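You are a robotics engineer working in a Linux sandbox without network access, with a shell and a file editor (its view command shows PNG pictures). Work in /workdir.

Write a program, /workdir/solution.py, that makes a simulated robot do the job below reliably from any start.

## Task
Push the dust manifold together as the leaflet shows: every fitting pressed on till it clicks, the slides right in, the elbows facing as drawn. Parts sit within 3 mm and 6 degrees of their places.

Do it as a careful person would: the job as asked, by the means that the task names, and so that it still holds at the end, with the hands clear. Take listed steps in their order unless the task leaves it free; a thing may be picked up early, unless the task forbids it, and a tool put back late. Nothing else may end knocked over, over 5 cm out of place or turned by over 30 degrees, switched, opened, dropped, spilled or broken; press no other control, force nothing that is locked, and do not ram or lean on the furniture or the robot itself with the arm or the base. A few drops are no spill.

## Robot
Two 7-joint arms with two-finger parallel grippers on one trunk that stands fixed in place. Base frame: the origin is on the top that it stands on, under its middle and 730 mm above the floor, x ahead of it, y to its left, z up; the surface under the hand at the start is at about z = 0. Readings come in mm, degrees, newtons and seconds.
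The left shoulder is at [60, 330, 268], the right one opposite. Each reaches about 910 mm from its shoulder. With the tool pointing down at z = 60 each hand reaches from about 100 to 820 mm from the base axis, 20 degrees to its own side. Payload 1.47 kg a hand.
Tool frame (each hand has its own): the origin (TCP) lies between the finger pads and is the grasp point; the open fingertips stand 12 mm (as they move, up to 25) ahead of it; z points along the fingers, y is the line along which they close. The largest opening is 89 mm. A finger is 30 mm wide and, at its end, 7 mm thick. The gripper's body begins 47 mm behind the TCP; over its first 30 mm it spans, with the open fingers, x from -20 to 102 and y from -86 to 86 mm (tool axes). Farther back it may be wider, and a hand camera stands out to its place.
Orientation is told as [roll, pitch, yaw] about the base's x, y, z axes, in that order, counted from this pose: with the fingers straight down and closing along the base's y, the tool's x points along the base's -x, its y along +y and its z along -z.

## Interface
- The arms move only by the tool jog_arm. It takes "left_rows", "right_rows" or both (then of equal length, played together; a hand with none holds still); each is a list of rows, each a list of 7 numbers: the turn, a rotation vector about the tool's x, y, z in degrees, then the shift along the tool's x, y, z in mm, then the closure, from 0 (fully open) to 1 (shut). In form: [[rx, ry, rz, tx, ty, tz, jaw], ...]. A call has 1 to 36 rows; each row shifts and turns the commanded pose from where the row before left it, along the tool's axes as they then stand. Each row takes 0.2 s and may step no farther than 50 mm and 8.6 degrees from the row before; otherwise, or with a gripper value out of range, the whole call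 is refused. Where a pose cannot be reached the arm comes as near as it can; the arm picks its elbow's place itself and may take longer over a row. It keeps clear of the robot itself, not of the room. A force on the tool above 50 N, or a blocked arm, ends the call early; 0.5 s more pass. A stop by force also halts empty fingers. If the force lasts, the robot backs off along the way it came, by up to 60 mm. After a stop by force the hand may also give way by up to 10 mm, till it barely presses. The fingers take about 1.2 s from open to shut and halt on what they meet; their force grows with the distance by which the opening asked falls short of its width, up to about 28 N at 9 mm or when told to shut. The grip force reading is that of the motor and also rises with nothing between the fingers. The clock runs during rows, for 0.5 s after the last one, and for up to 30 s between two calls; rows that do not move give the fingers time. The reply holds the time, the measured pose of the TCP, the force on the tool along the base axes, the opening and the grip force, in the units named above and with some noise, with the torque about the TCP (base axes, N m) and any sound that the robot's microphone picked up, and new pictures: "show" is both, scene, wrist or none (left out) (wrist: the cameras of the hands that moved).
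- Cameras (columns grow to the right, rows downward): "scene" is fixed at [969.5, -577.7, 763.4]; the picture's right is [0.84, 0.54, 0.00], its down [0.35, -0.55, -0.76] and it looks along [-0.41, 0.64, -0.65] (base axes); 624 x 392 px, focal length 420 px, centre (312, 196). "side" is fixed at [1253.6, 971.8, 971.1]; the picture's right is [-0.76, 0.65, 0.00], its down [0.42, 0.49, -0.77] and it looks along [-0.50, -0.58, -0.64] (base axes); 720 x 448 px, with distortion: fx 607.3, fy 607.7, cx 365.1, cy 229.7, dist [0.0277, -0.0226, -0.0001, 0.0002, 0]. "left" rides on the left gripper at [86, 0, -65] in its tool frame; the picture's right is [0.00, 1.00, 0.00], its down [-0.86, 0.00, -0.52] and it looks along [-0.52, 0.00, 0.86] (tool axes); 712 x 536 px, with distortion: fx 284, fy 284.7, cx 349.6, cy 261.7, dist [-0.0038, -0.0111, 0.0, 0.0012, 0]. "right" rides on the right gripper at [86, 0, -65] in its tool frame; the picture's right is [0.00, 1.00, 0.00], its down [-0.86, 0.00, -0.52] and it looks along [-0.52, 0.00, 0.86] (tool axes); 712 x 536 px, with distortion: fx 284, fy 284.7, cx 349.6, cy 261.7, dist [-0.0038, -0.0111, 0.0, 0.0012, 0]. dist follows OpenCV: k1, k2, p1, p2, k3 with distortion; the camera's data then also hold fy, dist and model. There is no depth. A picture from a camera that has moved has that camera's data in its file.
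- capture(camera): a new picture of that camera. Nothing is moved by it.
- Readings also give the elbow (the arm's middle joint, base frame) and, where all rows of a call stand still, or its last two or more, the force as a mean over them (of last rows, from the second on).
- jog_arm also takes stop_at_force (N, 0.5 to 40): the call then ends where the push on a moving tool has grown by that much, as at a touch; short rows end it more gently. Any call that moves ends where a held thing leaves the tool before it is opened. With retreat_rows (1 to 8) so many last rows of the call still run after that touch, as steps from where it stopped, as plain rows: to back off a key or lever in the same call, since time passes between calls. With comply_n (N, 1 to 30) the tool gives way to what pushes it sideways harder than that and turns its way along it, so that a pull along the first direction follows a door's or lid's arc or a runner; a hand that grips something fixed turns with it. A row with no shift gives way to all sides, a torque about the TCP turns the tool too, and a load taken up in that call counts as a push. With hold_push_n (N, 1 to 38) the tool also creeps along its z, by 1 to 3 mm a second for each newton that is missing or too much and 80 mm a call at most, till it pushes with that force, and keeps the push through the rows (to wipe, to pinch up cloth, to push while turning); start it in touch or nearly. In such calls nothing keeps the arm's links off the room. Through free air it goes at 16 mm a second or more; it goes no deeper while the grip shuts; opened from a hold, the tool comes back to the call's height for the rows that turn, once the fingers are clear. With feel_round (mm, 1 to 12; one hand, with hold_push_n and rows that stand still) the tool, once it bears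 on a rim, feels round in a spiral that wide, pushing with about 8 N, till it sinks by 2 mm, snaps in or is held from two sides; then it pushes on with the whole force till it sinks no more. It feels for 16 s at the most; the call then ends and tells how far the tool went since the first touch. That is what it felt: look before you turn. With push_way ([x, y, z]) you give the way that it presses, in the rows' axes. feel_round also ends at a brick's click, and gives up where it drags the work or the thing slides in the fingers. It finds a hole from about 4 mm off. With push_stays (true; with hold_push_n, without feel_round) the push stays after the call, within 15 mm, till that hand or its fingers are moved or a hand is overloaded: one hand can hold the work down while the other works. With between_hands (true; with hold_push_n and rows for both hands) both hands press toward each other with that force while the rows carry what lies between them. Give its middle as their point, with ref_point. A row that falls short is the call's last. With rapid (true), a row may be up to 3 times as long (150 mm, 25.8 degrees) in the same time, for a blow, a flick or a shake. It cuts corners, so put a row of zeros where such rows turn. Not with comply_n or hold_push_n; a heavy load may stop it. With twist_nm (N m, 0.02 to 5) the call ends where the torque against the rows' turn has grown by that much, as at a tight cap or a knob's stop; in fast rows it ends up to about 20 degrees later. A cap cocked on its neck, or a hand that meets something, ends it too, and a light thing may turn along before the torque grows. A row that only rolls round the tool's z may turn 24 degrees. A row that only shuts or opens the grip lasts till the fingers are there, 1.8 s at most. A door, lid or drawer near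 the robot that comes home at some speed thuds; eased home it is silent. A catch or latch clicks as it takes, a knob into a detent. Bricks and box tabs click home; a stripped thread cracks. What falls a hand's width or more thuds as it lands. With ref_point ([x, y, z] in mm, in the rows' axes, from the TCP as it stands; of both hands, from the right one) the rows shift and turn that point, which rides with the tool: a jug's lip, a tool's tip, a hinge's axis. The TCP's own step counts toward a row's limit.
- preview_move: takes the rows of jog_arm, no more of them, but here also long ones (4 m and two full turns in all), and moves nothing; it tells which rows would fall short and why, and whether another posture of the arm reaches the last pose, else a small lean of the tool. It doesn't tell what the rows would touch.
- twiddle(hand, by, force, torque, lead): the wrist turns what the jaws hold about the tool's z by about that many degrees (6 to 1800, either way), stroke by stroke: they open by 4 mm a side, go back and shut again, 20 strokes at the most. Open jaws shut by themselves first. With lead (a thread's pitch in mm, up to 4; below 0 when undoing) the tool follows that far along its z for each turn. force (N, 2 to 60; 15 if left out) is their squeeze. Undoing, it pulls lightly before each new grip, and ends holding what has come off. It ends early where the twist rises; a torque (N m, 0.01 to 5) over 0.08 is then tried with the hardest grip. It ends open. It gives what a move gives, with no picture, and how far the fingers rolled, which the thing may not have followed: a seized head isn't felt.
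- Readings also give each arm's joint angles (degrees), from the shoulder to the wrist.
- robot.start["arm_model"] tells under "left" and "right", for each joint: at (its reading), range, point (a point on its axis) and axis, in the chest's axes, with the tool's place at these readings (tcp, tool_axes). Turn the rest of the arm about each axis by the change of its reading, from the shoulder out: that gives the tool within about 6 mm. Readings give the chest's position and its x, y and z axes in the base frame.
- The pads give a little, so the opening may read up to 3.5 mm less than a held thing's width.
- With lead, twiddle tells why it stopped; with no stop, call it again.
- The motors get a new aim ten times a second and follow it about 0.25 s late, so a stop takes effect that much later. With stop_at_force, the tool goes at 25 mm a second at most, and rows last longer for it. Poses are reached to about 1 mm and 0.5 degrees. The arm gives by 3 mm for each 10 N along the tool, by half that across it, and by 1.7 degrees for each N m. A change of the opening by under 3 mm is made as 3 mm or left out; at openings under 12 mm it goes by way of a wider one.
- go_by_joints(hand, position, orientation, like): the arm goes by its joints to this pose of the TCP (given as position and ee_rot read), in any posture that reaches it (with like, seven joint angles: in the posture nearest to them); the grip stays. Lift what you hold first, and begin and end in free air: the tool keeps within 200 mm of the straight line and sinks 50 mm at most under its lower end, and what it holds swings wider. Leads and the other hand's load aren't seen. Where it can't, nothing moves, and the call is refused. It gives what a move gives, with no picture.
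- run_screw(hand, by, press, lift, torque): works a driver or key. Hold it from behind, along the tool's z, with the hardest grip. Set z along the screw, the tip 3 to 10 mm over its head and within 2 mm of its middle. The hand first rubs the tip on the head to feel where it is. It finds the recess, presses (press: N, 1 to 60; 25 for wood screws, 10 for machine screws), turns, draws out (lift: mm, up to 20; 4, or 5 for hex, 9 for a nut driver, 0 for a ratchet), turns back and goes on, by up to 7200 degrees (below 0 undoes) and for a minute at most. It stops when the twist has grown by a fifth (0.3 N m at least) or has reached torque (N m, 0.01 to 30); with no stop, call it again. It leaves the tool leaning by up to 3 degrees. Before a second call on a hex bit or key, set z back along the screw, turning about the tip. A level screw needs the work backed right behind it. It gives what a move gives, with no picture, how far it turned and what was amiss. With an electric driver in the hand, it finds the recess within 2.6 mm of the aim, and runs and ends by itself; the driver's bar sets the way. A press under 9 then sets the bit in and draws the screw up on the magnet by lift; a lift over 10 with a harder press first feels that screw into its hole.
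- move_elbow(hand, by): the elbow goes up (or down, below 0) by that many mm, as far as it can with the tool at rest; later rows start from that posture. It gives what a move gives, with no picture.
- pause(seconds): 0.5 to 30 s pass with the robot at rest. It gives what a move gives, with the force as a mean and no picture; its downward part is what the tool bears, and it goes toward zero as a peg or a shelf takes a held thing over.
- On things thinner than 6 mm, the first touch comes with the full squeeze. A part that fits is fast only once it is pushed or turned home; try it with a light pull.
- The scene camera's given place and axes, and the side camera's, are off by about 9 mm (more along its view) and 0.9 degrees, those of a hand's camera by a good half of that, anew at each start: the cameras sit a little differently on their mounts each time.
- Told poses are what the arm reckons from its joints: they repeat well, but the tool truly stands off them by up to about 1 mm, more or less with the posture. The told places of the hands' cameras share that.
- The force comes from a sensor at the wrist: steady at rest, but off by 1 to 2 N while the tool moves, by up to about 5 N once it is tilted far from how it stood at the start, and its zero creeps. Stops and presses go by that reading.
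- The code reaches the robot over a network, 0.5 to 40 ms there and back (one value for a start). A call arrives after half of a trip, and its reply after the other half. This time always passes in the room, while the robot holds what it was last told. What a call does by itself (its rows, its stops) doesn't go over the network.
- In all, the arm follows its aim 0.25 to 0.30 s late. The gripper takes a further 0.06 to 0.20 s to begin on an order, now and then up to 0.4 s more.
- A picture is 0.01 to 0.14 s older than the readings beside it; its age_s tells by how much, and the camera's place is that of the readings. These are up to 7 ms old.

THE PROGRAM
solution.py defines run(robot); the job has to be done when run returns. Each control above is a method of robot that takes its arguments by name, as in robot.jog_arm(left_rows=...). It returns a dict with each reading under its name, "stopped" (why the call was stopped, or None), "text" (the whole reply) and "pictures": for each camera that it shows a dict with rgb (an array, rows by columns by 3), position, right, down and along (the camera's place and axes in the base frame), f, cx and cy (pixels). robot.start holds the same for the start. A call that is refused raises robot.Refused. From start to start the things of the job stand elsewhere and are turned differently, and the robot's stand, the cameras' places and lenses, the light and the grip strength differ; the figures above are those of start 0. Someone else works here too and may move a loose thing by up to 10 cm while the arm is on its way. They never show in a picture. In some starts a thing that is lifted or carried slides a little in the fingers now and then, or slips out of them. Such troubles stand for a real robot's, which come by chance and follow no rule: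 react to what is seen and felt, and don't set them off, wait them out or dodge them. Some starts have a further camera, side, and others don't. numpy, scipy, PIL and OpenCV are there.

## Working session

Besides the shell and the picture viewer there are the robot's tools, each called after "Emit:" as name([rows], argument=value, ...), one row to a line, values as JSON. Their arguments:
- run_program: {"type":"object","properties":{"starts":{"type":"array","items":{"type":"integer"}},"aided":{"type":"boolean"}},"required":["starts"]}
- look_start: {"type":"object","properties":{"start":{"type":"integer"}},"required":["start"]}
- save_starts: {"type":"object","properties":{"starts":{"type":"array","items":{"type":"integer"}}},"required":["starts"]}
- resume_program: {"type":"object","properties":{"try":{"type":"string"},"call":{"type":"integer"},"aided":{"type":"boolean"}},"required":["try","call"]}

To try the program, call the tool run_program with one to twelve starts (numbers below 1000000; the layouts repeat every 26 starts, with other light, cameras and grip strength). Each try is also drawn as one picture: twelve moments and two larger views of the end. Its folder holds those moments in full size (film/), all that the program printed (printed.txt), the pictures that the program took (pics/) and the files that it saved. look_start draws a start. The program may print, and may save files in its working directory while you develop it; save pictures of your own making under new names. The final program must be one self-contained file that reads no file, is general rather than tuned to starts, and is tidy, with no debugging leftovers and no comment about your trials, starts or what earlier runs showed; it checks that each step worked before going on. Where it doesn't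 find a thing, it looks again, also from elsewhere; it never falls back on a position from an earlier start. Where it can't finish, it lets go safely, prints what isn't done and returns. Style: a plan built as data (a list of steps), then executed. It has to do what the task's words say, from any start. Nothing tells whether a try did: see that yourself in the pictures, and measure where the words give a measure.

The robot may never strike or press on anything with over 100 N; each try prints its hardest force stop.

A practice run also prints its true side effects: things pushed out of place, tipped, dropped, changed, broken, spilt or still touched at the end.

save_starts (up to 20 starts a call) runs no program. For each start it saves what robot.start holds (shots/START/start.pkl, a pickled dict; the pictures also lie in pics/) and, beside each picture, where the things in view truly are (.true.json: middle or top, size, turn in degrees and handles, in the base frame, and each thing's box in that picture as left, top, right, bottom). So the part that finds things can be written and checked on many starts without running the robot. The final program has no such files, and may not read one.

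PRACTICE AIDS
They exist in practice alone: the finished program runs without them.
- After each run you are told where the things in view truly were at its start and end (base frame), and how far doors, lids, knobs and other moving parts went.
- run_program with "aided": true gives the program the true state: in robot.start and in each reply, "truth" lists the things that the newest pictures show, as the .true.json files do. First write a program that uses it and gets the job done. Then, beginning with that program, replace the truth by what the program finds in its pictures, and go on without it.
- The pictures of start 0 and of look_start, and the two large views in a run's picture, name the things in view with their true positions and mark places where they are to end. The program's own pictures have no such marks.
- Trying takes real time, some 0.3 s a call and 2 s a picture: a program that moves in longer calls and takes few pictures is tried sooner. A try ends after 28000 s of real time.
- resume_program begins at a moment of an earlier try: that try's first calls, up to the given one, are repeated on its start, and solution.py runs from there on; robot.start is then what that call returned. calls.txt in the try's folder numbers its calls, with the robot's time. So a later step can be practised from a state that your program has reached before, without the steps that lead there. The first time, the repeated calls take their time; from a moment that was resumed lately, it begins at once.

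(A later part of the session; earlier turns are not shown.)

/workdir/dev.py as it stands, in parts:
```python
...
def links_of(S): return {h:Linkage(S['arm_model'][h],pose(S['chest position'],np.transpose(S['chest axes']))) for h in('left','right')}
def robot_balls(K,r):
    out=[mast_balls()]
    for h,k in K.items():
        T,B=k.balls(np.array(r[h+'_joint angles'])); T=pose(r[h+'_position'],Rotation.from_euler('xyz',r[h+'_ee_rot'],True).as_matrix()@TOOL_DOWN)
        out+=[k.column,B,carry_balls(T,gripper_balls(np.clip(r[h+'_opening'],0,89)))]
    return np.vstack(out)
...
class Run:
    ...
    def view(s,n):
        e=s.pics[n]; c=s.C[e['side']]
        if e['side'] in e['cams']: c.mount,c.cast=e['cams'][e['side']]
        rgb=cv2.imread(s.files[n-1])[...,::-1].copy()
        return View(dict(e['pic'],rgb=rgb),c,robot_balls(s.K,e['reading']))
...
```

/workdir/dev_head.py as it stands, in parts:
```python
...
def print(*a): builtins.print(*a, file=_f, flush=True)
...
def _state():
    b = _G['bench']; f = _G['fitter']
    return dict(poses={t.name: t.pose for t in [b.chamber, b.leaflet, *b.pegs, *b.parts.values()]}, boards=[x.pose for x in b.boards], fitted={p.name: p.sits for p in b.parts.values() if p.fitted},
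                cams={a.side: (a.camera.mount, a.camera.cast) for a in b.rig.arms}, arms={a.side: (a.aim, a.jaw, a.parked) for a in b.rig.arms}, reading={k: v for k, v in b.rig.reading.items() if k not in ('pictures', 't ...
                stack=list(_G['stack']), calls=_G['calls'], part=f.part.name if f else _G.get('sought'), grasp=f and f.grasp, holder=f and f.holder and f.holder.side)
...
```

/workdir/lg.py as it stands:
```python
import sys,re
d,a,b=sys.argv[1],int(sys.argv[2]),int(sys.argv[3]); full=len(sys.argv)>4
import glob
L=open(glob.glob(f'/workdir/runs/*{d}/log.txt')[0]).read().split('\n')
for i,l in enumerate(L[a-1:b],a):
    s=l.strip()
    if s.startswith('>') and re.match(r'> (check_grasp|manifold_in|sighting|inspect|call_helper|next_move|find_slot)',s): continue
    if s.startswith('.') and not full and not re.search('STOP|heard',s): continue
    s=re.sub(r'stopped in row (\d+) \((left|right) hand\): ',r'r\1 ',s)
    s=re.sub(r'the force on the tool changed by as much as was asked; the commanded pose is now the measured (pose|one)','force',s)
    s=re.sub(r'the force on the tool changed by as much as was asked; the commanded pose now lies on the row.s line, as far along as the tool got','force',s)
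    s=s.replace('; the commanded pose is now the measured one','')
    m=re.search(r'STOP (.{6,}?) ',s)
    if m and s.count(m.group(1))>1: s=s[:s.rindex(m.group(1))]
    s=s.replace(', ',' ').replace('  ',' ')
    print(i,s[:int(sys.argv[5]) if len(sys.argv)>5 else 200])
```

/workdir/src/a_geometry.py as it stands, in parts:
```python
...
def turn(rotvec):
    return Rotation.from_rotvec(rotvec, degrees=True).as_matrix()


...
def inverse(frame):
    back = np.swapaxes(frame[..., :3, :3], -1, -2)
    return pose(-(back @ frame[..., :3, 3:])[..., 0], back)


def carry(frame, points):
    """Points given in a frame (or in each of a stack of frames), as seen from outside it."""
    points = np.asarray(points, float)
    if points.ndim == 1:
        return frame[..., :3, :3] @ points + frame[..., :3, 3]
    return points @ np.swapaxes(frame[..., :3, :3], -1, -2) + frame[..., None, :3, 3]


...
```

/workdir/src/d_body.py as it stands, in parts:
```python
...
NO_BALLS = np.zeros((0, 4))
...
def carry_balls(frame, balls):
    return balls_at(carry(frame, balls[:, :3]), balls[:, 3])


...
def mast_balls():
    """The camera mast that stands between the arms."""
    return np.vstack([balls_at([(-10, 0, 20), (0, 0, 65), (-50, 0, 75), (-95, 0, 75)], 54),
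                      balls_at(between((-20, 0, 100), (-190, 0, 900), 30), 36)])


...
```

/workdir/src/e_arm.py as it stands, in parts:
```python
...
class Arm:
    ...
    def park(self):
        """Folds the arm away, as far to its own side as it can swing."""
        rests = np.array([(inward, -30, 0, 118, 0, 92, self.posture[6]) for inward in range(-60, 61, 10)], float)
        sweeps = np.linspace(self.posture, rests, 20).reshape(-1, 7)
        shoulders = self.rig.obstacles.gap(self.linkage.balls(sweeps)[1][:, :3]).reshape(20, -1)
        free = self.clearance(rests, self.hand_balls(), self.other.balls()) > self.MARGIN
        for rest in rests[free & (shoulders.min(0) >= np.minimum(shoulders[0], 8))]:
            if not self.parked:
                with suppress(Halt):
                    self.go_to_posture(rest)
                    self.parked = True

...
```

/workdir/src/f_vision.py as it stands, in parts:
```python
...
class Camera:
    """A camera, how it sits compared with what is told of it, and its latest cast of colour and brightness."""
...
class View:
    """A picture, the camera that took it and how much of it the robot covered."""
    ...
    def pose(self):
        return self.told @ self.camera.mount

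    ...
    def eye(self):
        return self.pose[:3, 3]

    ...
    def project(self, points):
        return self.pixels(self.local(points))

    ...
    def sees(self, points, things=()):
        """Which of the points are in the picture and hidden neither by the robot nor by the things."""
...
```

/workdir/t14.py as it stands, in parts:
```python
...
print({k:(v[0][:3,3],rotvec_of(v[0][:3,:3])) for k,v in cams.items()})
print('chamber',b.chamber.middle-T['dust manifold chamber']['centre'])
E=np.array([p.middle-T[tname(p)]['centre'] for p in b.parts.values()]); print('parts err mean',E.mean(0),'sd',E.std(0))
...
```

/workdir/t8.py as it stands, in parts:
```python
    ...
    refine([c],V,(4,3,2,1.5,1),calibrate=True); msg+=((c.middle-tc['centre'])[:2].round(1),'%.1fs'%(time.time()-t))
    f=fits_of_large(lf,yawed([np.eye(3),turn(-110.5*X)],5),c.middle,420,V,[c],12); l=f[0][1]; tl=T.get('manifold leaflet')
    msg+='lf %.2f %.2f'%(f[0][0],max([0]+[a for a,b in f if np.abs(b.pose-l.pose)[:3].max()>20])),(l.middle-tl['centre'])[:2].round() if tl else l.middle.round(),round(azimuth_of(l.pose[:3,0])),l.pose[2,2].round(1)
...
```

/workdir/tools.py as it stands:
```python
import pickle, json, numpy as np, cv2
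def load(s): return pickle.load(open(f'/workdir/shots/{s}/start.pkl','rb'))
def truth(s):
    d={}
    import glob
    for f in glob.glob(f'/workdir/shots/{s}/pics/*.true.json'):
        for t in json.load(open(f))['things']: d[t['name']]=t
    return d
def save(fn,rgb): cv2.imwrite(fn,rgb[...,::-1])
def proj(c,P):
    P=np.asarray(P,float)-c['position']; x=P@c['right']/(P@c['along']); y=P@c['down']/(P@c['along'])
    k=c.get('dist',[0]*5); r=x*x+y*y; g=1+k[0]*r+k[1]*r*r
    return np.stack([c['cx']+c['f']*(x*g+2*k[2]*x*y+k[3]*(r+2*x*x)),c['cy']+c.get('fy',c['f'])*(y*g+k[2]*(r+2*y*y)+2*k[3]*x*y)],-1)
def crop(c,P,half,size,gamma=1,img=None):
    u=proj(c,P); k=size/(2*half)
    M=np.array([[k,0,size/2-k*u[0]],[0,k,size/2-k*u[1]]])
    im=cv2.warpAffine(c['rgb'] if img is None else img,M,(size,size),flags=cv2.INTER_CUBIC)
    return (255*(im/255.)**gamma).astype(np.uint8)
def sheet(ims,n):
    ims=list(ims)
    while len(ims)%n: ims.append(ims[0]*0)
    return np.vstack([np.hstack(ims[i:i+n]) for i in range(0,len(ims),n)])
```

```bash
cd /workdir && export OMP_NUM_THREADS=1 OPENBLAS_NUM_THREADS=1; grep -n "passed its limit" runs/016_start113/log.txt | cut -c1-110; sed -n '630,634p;646,650p' runs/016_start113/log.txt | cut -c1-120; grep -n "^448\|^447\|^446" runs/016_start113/calls.txt | cut -c1-300; python - <<'E'
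import cv2,glob,numpy as np
f=sorted(glob.glob('/workdir/shots/9/pics/*scene.png')+glob.glob('/workdir/shots/9/pics/*side.png')+glob.glob('/workdir/shots/9/pics/*left.png'))
ims=[cv2.resize(cv2.imread(x),(936,588),interpolation=cv2.INTER_CUBIC) for x in f]
cv2.imwrite('v/p.png',np.hstack(ims[:2]))
print(f)
E
```

```text
630:     . #448 850s go_ l [249.1, 595.7, 380.5] F [0.3, -0.3, -0.9] w 59.3  dq 51 STOP stopped (left hand): t
631:     !! HALT pick_up the left arm fell short: stopped (left hand): the force on the tool passed its limit 
649:     . #458 866s go_ l [248.2, 596.1, 380.8] F [3.7, -3.8, -0.5] w 59.3  dq 52 STOP stopped (left hand): t
650:     !! HALT pick_up the left arm fell short: stopped (left hand): the force on the tool passed its limit 
668:     . #468 882s go_ l [247.0, 595.5, 381.4] F [4.9, -8.3, -2.1] w 59.3  dq 52 STOP stopped (left hand): t
669:     !! HALT pick_up the left arm fell short: stopped (left hand): the force on the tool passed its limit 
687:     . #478 898s go_ l [247.1, 595.5, 382.0] F [4.8, -6.4, -1.3] w 59.3  dq 52 STOP stopped (left hand): t
688:     !! HALT pick_up the left arm fell short: stopped (left hand): the force on the tool passed its limit 
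706:     . #488 913s go_ l [242.4, 598.5, 382.7] F [0.3, -0.6, -0.3] w 59.3  dq 52 STOP stopped (left hand): t
707:     !! HALT pick_up the left arm fell short: stopped (left hand): the force on the tool passed its limit 
725:     . #498 928s go_ l [242.9, 598.5, 382.4] F [0.3, -0.9, 0.1] w 59.3  dq 52 STOP stopped (left hand): th
726:     !! HALT pick_up the left arm fell short: stopped (left hand): the force on the tool passed its limit 
744:     . #508 945s go_ l [242.3, 598.7, 383.0] F [0.0, -0.5, -0.6] w 59.3  dq 52 STOP stopped (left hand): t
745:     !! HALT pick_up the left arm fell short: stopped (left hand): the force on the tool passed its limit 
747:   !! HALT fit the left arm fell short: stopped (left hand): the force on the tool passed its limit at 54 
766:     . #519 969s go_ l [251.6, 597.7, 384.1] F [-0.1, 0.0, 0.0] w 67.3  dq 62 STOP stopped (left hand): th
767:     !! HALT pick_up the left arm fell short: stopped (left hand): the force on the tool passed its limit 
     . #448 850s go_ l [249.1, 595.7, 380.5] F [0.3, -0.3, -0.9] w 59.3  dq 51 STOP stopped (left hand): the force on th
     !! HALT pick_up the left arm fell short: stopped (left hand): the force on the tool passed its limit at 55 N (the r
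   > let_go
   > confirm yellow gate
     . #449 851s go_ l [217.7, 602.3, 390.6] F [0.2, 0.1, -0.1] w 59.3  dq 1  stops so far: 1, the hardest at 55 N
   > pick_up 
     . #456 863s go_ r [409.4, -401.2, 252.3] F [-0.7, -1.2, 0.5] w 88.7  dq 1  stops so far: 1, the hardest at 55 N
     . #457 865s go_ r [218.1, -602.4, 390.4] F [-0.6, -0.6, 0.1] w 88.7  dq 0  stops so far: 1, the hardest at 55 N
     . #458 866s go_ l [248.2, 596.1, 380.8] F [3.7, -3.8, -0.5] w 59.3  dq 52 STOP stopped (left hand): the force on th
     !! HALT pick_up the left arm fell short: stopped (left hand): the force on the tool passed its limit at 54 N (the r
446:446 847.6 s go_by_joints
447:447 848.7 s jog_arm
448:448 849.9 s go_by_joints
['/workdir/shots/9/pics/000_left.png', '/workdir/shots/9/pics/000_scene.png', '/workdir/shots/9/pics/000_side.png']
```

View /workdir/runs/016_start113/film.png

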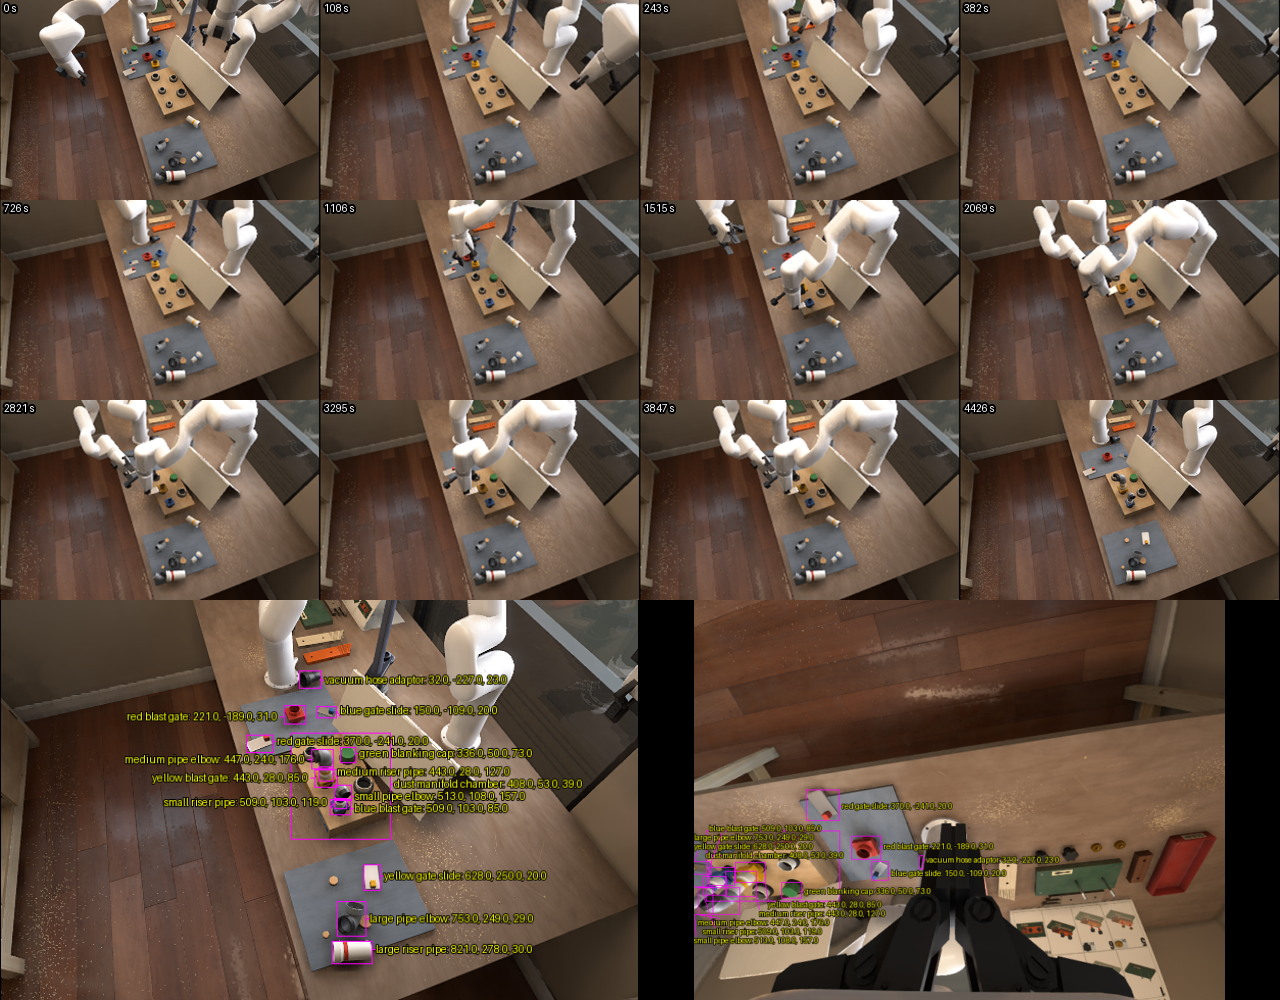

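```bash
cd /workdir && export OMP_NUM_THREADS=1 OPENBLAS_NUM_THREADS=1; cat > t19.py <<'E'
from dev import *
import json
def truth(s):
    T={}
    for f in glob.glob(f'shots/{s}/pics/*.true.json'):
        d=json.load(open(f))
        for t in (d if isinstance(d,list) else d.get('things',d.get('truth'))): T[t['name']]=t
    return T
ims=[]
for s in range(26):
    T=truth(s); c=T['dust manifold chamber']; C=pose((*c['centre'][:2],0),turn(c['yaw']*Z)); S=pickle.load(open(f'shots/{s}/start.pkl','rb'))
    K=links_of(S); B=carry_balls(inverse(C),robot_balls(K,S)[len(mast_balls()):]); L=T.get('manifold leaflet')
    print(s,'yaw',c['yaw'],'shoulders',carry(inverse(C),[(60,330,0),(60,-330,0)])[:,:2].round().tolist(),'start back %.0f'%(B[:,1]+B[:,3]).max(),L and (carry(inverse(C),L['centre']).round(),L['yaw']-c['yaw']))
    if s in(0,9,24,17,23,3):
        G=np.stack(np.meshgrid(np.arange(-1300,1100,4),np.arange(900,-500,-4)),-1); P=carry(C,np.dstack([G,0*G[...,0]]).reshape(-1,3))
        v=View(S['pictures']['scene'],Camera('scene'),NO_BALLS); u=v.project(P).reshape(*G.shape).astype(np.float32)
        im=cv2.remap(v.picture['rgb'],u,None,cv2.INTER_LINEAR)
        for y in(400,500,600,700): cv2.line(im,(0,(900-y)//4),(600,(900-y)//4),(0,255,0) if y==500 else(255,0,0),1)
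        cv2.putText(im,str(s),(5,20),0,.6,(255,0,0),2); ims.append(im)
cv2.imwrite('v/p.png',np.vstack([np.hstack(ims[i:i+3]) for i in(0,3)])[...,::-1])
E
python t19.py
```

```text
0 yaw 87.0 shoulders [[175.0, 395.0], [-485.0, 360.0]] start back 583 None
1 yaw 85.0 shoulders [[10.0, 422.0], [-647.0, 364.0]] start back 547 None
2 yaw 91.0 shoulders [[461.0, 324.0], [-199.0, 336.0]] start back 482 None
3 yaw 90.0 shoulders [[360.0, 363.0], [-300.0, 363.0]] start back 543 (array([ 12., 260., 133.]), 1.0)
4 yaw 91.0 shoulders [[68.0, 435.0], [-592.0, 446.0]] start back 560 None
5 yaw 87.0 shoulders [[173.0, 415.0], [-487.0, 380.0]] start back 555 None
6 yaw 175.0 shoulders [[404.0, -276.0], [346.0, 382.0]] start back 462 None
7 yaw -166.0 shoulders [[422.0, -185.0], [582.0, 456.0]] start back 514 None
8 yaw 85.0 shoulders [[318.0, 411.0], [-339.0, 354.0]] start back 595 None
9 yaw 48.0 shoulders [[-26.0, 446.0], [-517.0, 4.0]] start back 651 (array([-19., 256.,  99.]), 11.0)
10 yaw 90.0 shoulders [[200.0, 400.0], [-460.0, 400.0]] start back 600 (array([-70., 246., 133.]), 0.0)
11 yaw 173.0 shoulders [[483.0, 15.0], [402.0, 670.0]] start back 728 (array([288.,  23., 133.]), -81.0)
12 yaw -2.0 shoulders [[-399.0, 326.0], [-376.0, -333.0]] start back 617 None
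13 yaw 22.0 shoulders [[-438.0, 218.0], [-685.0, -394.0]] start back 276 (array([-271.,  118.,  133.]), 65.0)
14 yaw 90.0 shoulders [[350.0, 350.0], [-310.0, 350.0]] start back 499 None
15 yaw 90.0 shoulders [[200.0, 400.0], [-460.0, 400.0]] start back 620 (array([-33., 242., 133.]), -1.0)
16 yaw -3.0 shoulders [[-459.0, 212.0], [-424.0, -447.0]] start back 466 (array([-293.,   21.,  133.]), 93.0)
17 yaw 90.0 shoulders [[351.0, 360.0], [-309.0, 360.0]] start back 507 (array([ 20., 246., 133.]), -4.0)
18 yaw -94.0 shoulders [[-23.0, -429.0], [635.0, -383.0]] start back 56 None
19 yaw 92.0 shoulders [[76.0, 433.0], [-583.0, 456.0]] start back 559 None
20 yaw 92.0 shoulders [[77.0, 478.0], [-583.0, 501.0]] start back 669 (array([ 34., 286., 133.]), -3.0)
21 yaw 92.0 shoulders [[67.0, 441.0], [-592.0, 464.0]] start back 574 (array([-26., 252., 133.]), 3.0)
22 yaw 96.0 shoulders [[386.0, 328.0], [-270.0, 397.0]] start back 478 None
23 yaw 118.0 shoulders [[470.0, 176.0], [-113.0, 486.0]] start back 544 (array([296., 100., 133.]), -68.0)
24 yaw 132.0 shoulders [[518.0, 13.0], [27.0, 455.0]] start back 586 (array([-89., 286., 133.]), 1.0)
25 yaw -8.0 shoulders [[-456.0, 112.0], [-364.0, -542.0]] start back 697 None
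```

View /workdir/v/p.png

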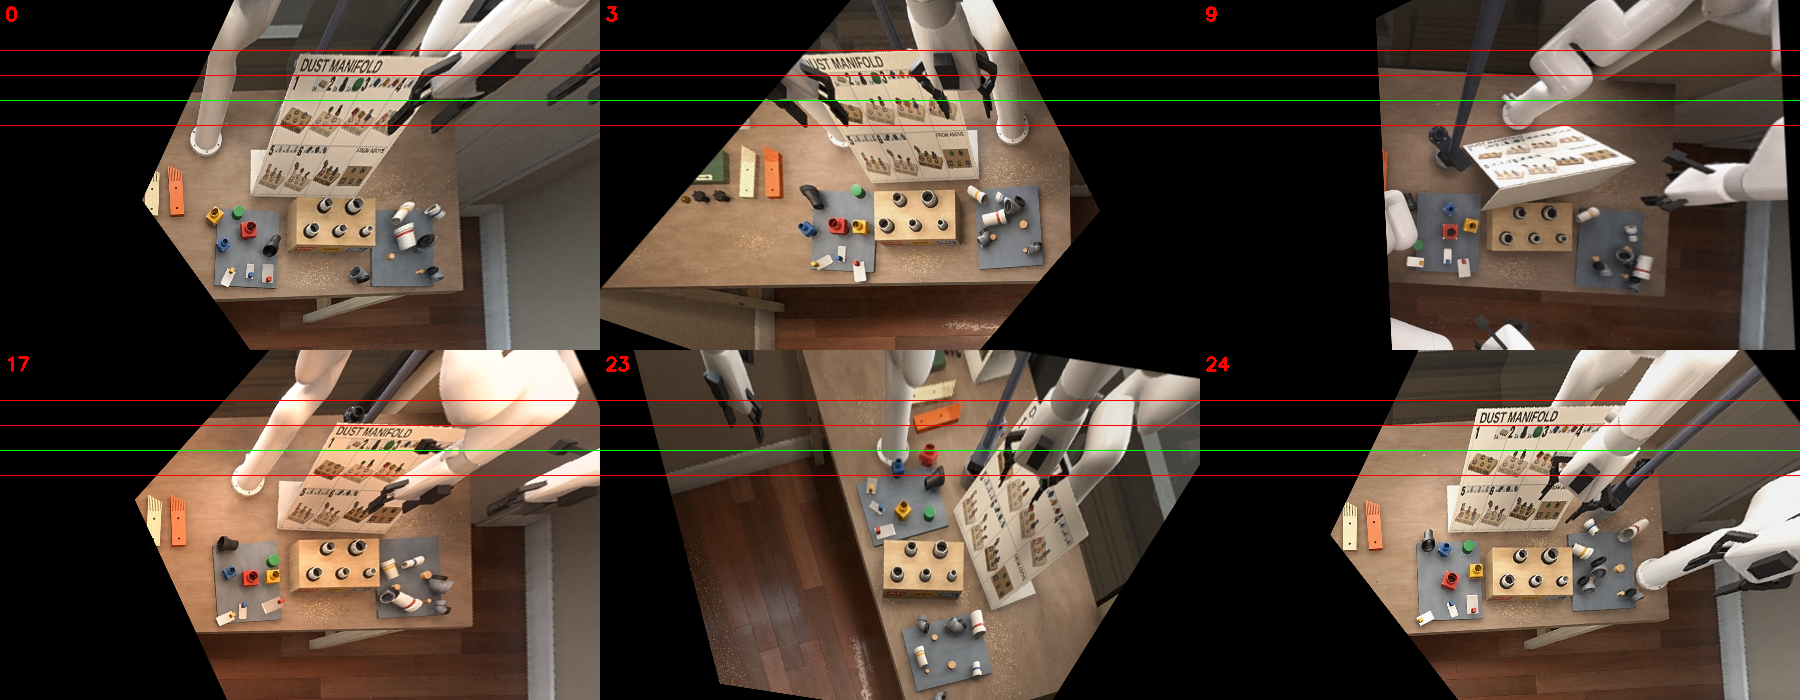

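```bash
cd /workdir && export OMP_NUM_THREADS=1 OPENBLAS_NUM_THREADS=1; cat > t20.py <<'E'
from dev import *
import json
ims=[]
for d,ns in(('016_start104',None),('016_start113',None)):
    R=Run(d); e=R.steps['adaptor']; C=e['poses']['chamber']; print(inverse(C)@e['poses']['leaflet'])
    G=np.stack(np.meshgrid(np.arange(-2000,1600,4),np.arange(1100,-1700,-4)),-1)
    for z in(0,-730):
        P=carry(C,np.dstack([G,0*G[...,0]+z]).reshape(-1,3)); acc=np.zeros((*G.shape[:2],3)); best=np.zeros(G.shape[:2])
        for n in R.pics:
            if n>30: break
            v=R.view(n); u=v.project(P).reshape(*G.shape).astype(np.float32); seen=v.sees(P).reshape(G.shape[:2])
            w=seen*(v.eye[2]+10)/np.linalg.norm(P-v.eye,axis=1).reshape(G.shape[:2])*(3 if n<8 else 1)
            im=cv2.remap(v.picture['rgb'],u,None,cv2.INTER_LINEAR); m=w>best; acc[m]=im[m]; best[m]=w[m]
        im=(255*(acc/255)**.6).astype(np.uint8)
        for y in range(-1500,1100,500): cv2.line(im,(0,(1100-y)//4),(900,(1100-y)//4),(0,255,0) if y==0 else(255,0,0),1)
        for x in range(-1500,1600,500): cv2.line(im,((x+2000)//4,0),((x+2000)//4,700),(0,255,0) if x==0 else(255,0,0),1)
        ims.append(im)
cv2.imwrite('v/p.png',np.vstack([np.hstack(ims[i:i+2]) for i in(0,2)])[...,::-1])
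E
python t20.py
```

```text
[[  1.     0.01  -0.   -90.27]
 [ -0.01   1.    -0.   134.71]
 [  0.     0.     1.     0.75]
 [  0.     0.     0.     1.  ]]
[[  0.98   0.07  -0.17  -1.26]
 [  0.19  -0.34   0.92 169.7 ]
 [  0.    -0.94  -0.35 236.3 ]
 [  0.     0.     0.     1.  ]]
```

View /workdir/v/p.png

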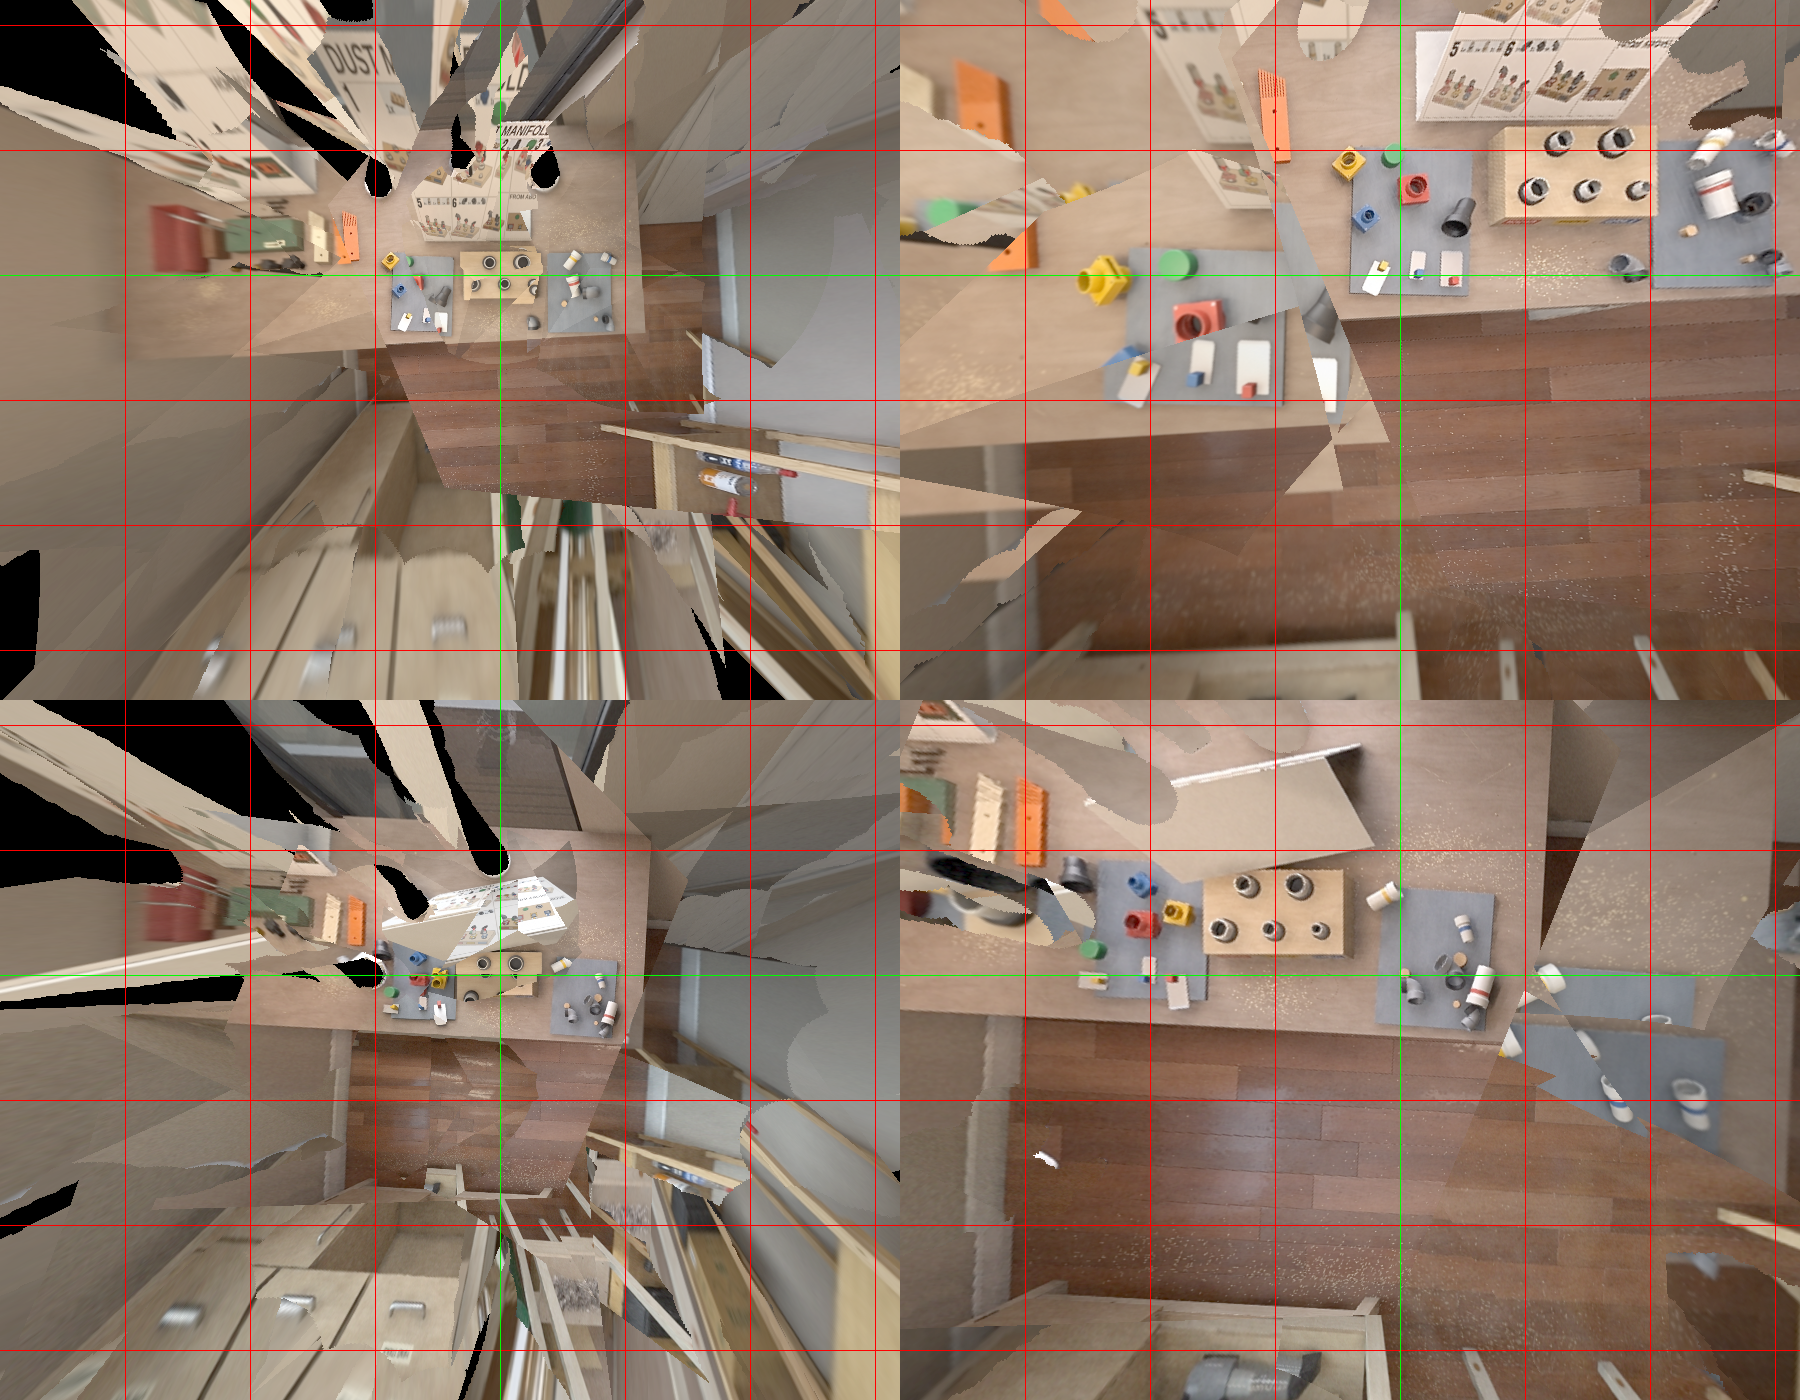

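```bash
cd /workdir && export OMP_NUM_THREADS=1 OPENBLAS_NUM_THREADS=1; cat > t19.py <<'E'
from dev import *
import json,sys
ims=[]
for s in map(int,sys.argv[1:]):
    S=pickle.load(open(f'shots/{s}/start.pkl','rb')); K=links_of(S); B=robot_balls(K,S)
    G=np.stack(np.meshgrid(np.arange(1100,-1100,-4),np.arange(-700,1000,4)),-1)[...,::-1]; P=np.dstack([G,0*G[...,0]]).reshape(-1,3)
    acc=np.zeros((*G.shape[:2],3))
    for n in('side','scene'):
        if n not in S['pictures']: continue
        v=View(S['pictures'][n],Camera(n),B); u=v.project(P).reshape(*G.shape).astype(np.float32); m=v.sees(P).reshape(G.shape[:2])
        acc[m]=cv2.remap(v.picture['rgb'],u,None,cv2.INTER_LINEAR)[m]
    im=(255*(acc/255)**.7).astype(np.uint8)
    for y in(330,-330):
        for r in(100,200): cv2.circle(im,((1100-y)//4,(60+700)//4),r//4,(0,255,0),1)
    cv2.putText(im,str(s),(5,20),0,.6,(255,0,0),2); ims.append(im)
cv2.imwrite('v/p.png',np.vstack([np.hstack(ims[i:i+3]) for i in range(0,len(ims),3)])[...,::-1])
E
python t19.py 20 19 21 4 11 7 6 12 25
```

```text
(no output)
```

View /workdir/v/p.png

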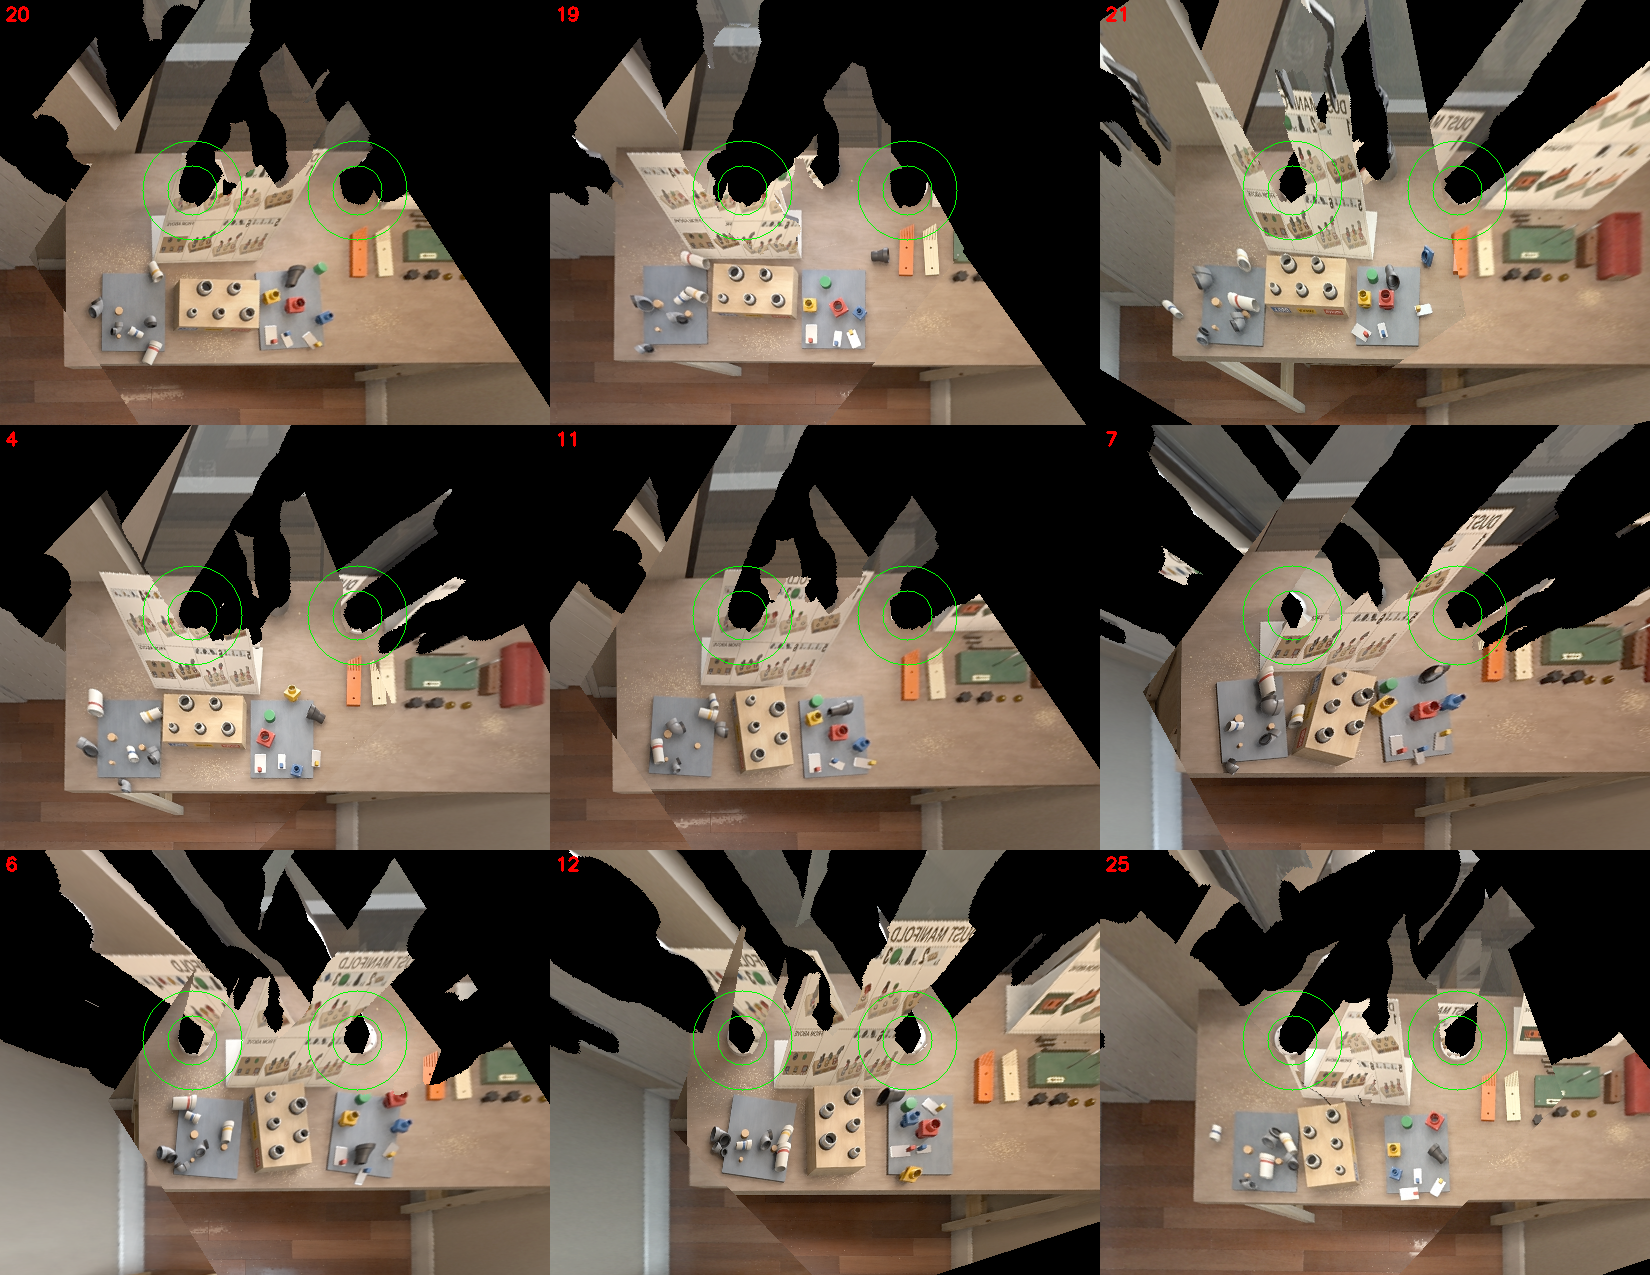

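```bash
cd /workdir && python lg.py 016_start113 776 822 f | grep -v "PIC\|confirm\|find_slot" | cut -c1-100; echo; python lg.py 016_start128 1056 1072 f | grep -v PIC| cut -c1-100; python lg.py 016_start128 514 526 f | cut -c1-330
```

```text
776 . #526 985s go_ r [318.7 -166.1 115.2] F [-0.1 0.2 1.8] w 88.7 dq 1 stops so far: 8 the hardest 
782 < next_move 1.0 l56/15 l56/15
783 > pick_up
784 . #528 988s go_ r [216.4 -602.8 391.5] F [-0.4 -0.3 0.2] w 88.7 dq 0 stops so far: 8 the hardest
785 . #529 990s go_ l [516.1 280.2 282.8] F [0.1 0.1 0.2] w 67.3 dq 7 stops so far: 8 the hardest at
786 REFUSED go_by_joints go_by_joints was refused: it found no way there; nothing moved
787 . #530 992s go_ l [452.9 0.1 200.3] F [0.1 0.0 -0.1] w 67.3 dq 0 stops so far: 8 the hardest at 
788 REFUSED go_by_joints go_by_joints was refused: it found no way there; nothing moved
789 . #531 994s go_ l [349.9 -118.7 154.0] F [0.0 -0.2 -0.1] w 67.3 dq 1 stops so far: 8 the hardest
790 REFUSED go_by_joints go_by_joints was refused: it found no way there; nothing moved
791 !! HALT pick_up go_by_joints was refused: it found no way there; nothing moved
792 > let_go
794 . #532 997s go_ l [501.7 347.2 300.8] F [-0.3 -0.2 0.1] w 67.3 dq 7 stops so far: 8 the hardest 
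795 . #533 1000s go_ l [217.3 602.1 390.2] F [0.0 0.1 -0.4] w 67.3 dq 1 stops so far: 8 the hardest 
796 . #534 1003s go_ r [373.5 -369.3 280.2] F [-0.1 -0.2 0.2] w 88.7 dq 1 stops so far: 8 the hardes
797 . #535 1006s go_ r [262.7 -129.9 179.9] F [0.0 0.0 -0.1] w 88.7 dq 1 stops so far: 8 the hardest
798 . #536 1007s go_ r [262.6 -130.4 139.6] F [0.1 -0.5 -0.9] w 88.7 dq 1 stops so far: 8 the hardes
800 . #538 1008s go_ r [287.6 -164.6 158.2] F [0.1 0.3 -0.5] w 88.7 dq 2 stops so far: 8 the hardest
801 . #539 1014s go_ r [318.3 -166.8 114.5] F [0.2 -0.2 1.8] w 88.7 dq 1 stops so far: 8 the hardest
804 . #541 1017s go_ r [567.7 -274.8 134.7] F [-1.2 -1.1 -0.9] w 88.7 dq 1 stops so far: 8 the harde
805 . #542 1020s go_ r [252.6 -227.1 151.9] F [-0.8 -0.9 1.6] w 88.7 dq 29 stops so far: 8 the harde
810 < next_move 1.1 l56/15 l56/15
811 > pick_up
812 . #544 1023s go_ r [516.6 -377.5 210.7] F [-1.4 -1.4 -0.6] w 88.7 dq 6 stops so far: 8 the harde
813 . #545 1024s go_ r [497.4 -654.3 353.2] F [-0.5 -0.5 -1.3] w 88.7 dq 5 stops so far: 8 the harde
814 . #546 1026s go_ r [217.1 -602.0 391.0] F [-0.7 -1.0 0.5] w 88.7 dq 4 stops so far: 8 the hardes
815 . #547 1029s go_ l [515.1 280.6 282.8] F [-0.1 -0.1 0.1] w 67.3 dq 7 stops so far: 8 the hardest
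816 REFUSED go_by_joints go_by_joints was refused: it found no way there; nothing moved
817 . #548 1031s go_ l [451.3 -0.8 201.5] F [-0.1 -0.2 0.0] w 67.3 dq 1 stops so far: 8 the hardest 
818 REFUSED go_by_joints go_by_joints was refused: it found no way there; nothing moved
819 . #549 1033s go_ l [349.3 -118.9 153.6] F [0.0 -0.1 0.1] w 67.3 dq 1 stops so far: 8 the hardest
820 REFUSED go_by_joints go_by_joints was refused: it found no way there; nothing moved
821 !! HALT pick_up go_by_joints was refused: it found no way there; nothing moved
822 > let_go

1057 < confirm 0.55 True err [ 0.1 -0. -0.7] tilt 95.4/95 yaw 89.5/-126.0 cpu 7
1059 < next_move 4.1 r40/25 r40/75
1060 > pick_up
1061 . #709 1126s go_ l [265.8 111.3 185.0] F [0.4 -1.0 0.0] w 43.2 dq 4 hardest press of base trunk
1062 . #710 1127s go_ l [565.7 211.1 268.8] F [2.0 -1.4 0.9] w 43.2 dq 8 hardest press of base trunk
1063 . #711 1129s go_ l [593.7 553.4 392.0] F [1.9 0.6 -0.8] w 43.2 dq 1 hardest press of base trunk
1064 . #712 1130s go_ l [359.6 716.7 403.9] F [0.7 0.9 -1.4] w 43.2 dq 1 hardest press of base trunk
1065 . #713 1132s go_ l [217.2 602.1 390.5] F [0.4 -0.3 -0.1] w 43.2 dq 1 hardest press of base trun
1066 . #714 1135s go_ r [364.5 -7.9 194.5] F [0.0 -0.8 -0.6] w 50.3 dq 0 hardest press of base trunk
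1067 REFUSED go_by_joints go_by_joints was refused: it found no way there; nothing moved
1068 REFUSED go_by_joints go_by_joints was refused: it found no way there; nothing moved
1069 . #715 1136s go_ r [288.8 41.6 148.8] F [0.2 -0.7 -0.5] w 50.3 dq 1 hardest press of base trunk
1070 REFUSED go_by_joints go_by_joints was refused: it found no way there; nothing moved
1071 !! HALT pick_up go_by_joints was refused: it found no way there; nothing moved
1072 > let_go
515 < next_move 11.2 REST r14/45 r14/45
516 > pick_up
517 . #345 527s go_ r [768.1 -219.3 87.5] F [0.2 -0.3 -0.9] w 24.8 dq 2
519 . #346 PIC 74 right
520 < sighting 0.63 [-0.4 -0.5 0. ] [-0.2 0.1 -0.2]
521 . #347 529s jog r [781.6 -224.0 75.2] F [0.3 -0.3 -0.7] w 24.8 stop=6
522 . #348 531s jog r [795.0 -229.3 61.0] F [0.4 -0.2 -0.5] w 24.8 stop=6  the right upper arm leant on something up to 18 N
523 . #349 533s jog r [804.4 -233.0 50.3] F [0.2 -0.3 -0.8] w 24.8 stop=6  the right upper arm leant on something up to 37 N hardest press of base trunk or arm so far: 37 N
524 . #350 534s jog r [812.8 -232.5 48.3] F [0.4 -0.4 -0.8] w 24.8 stop=6 STOP r4 the arm was blocked (upper arm on something outside) the right upper arm leant on something up to 51 N hardest press of ba
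525 . #351 538s jog r [769.6 -216.4 94.4] F [0.5 -0.2 -0.6] w 24.8 stop=8  the right upper arm leant on something up to 47 N hardest press of base trunk or arm so far: 51 N stops so far: 1
526 !! HALT pick_up the yellow slide could not be gripped 0.63
```

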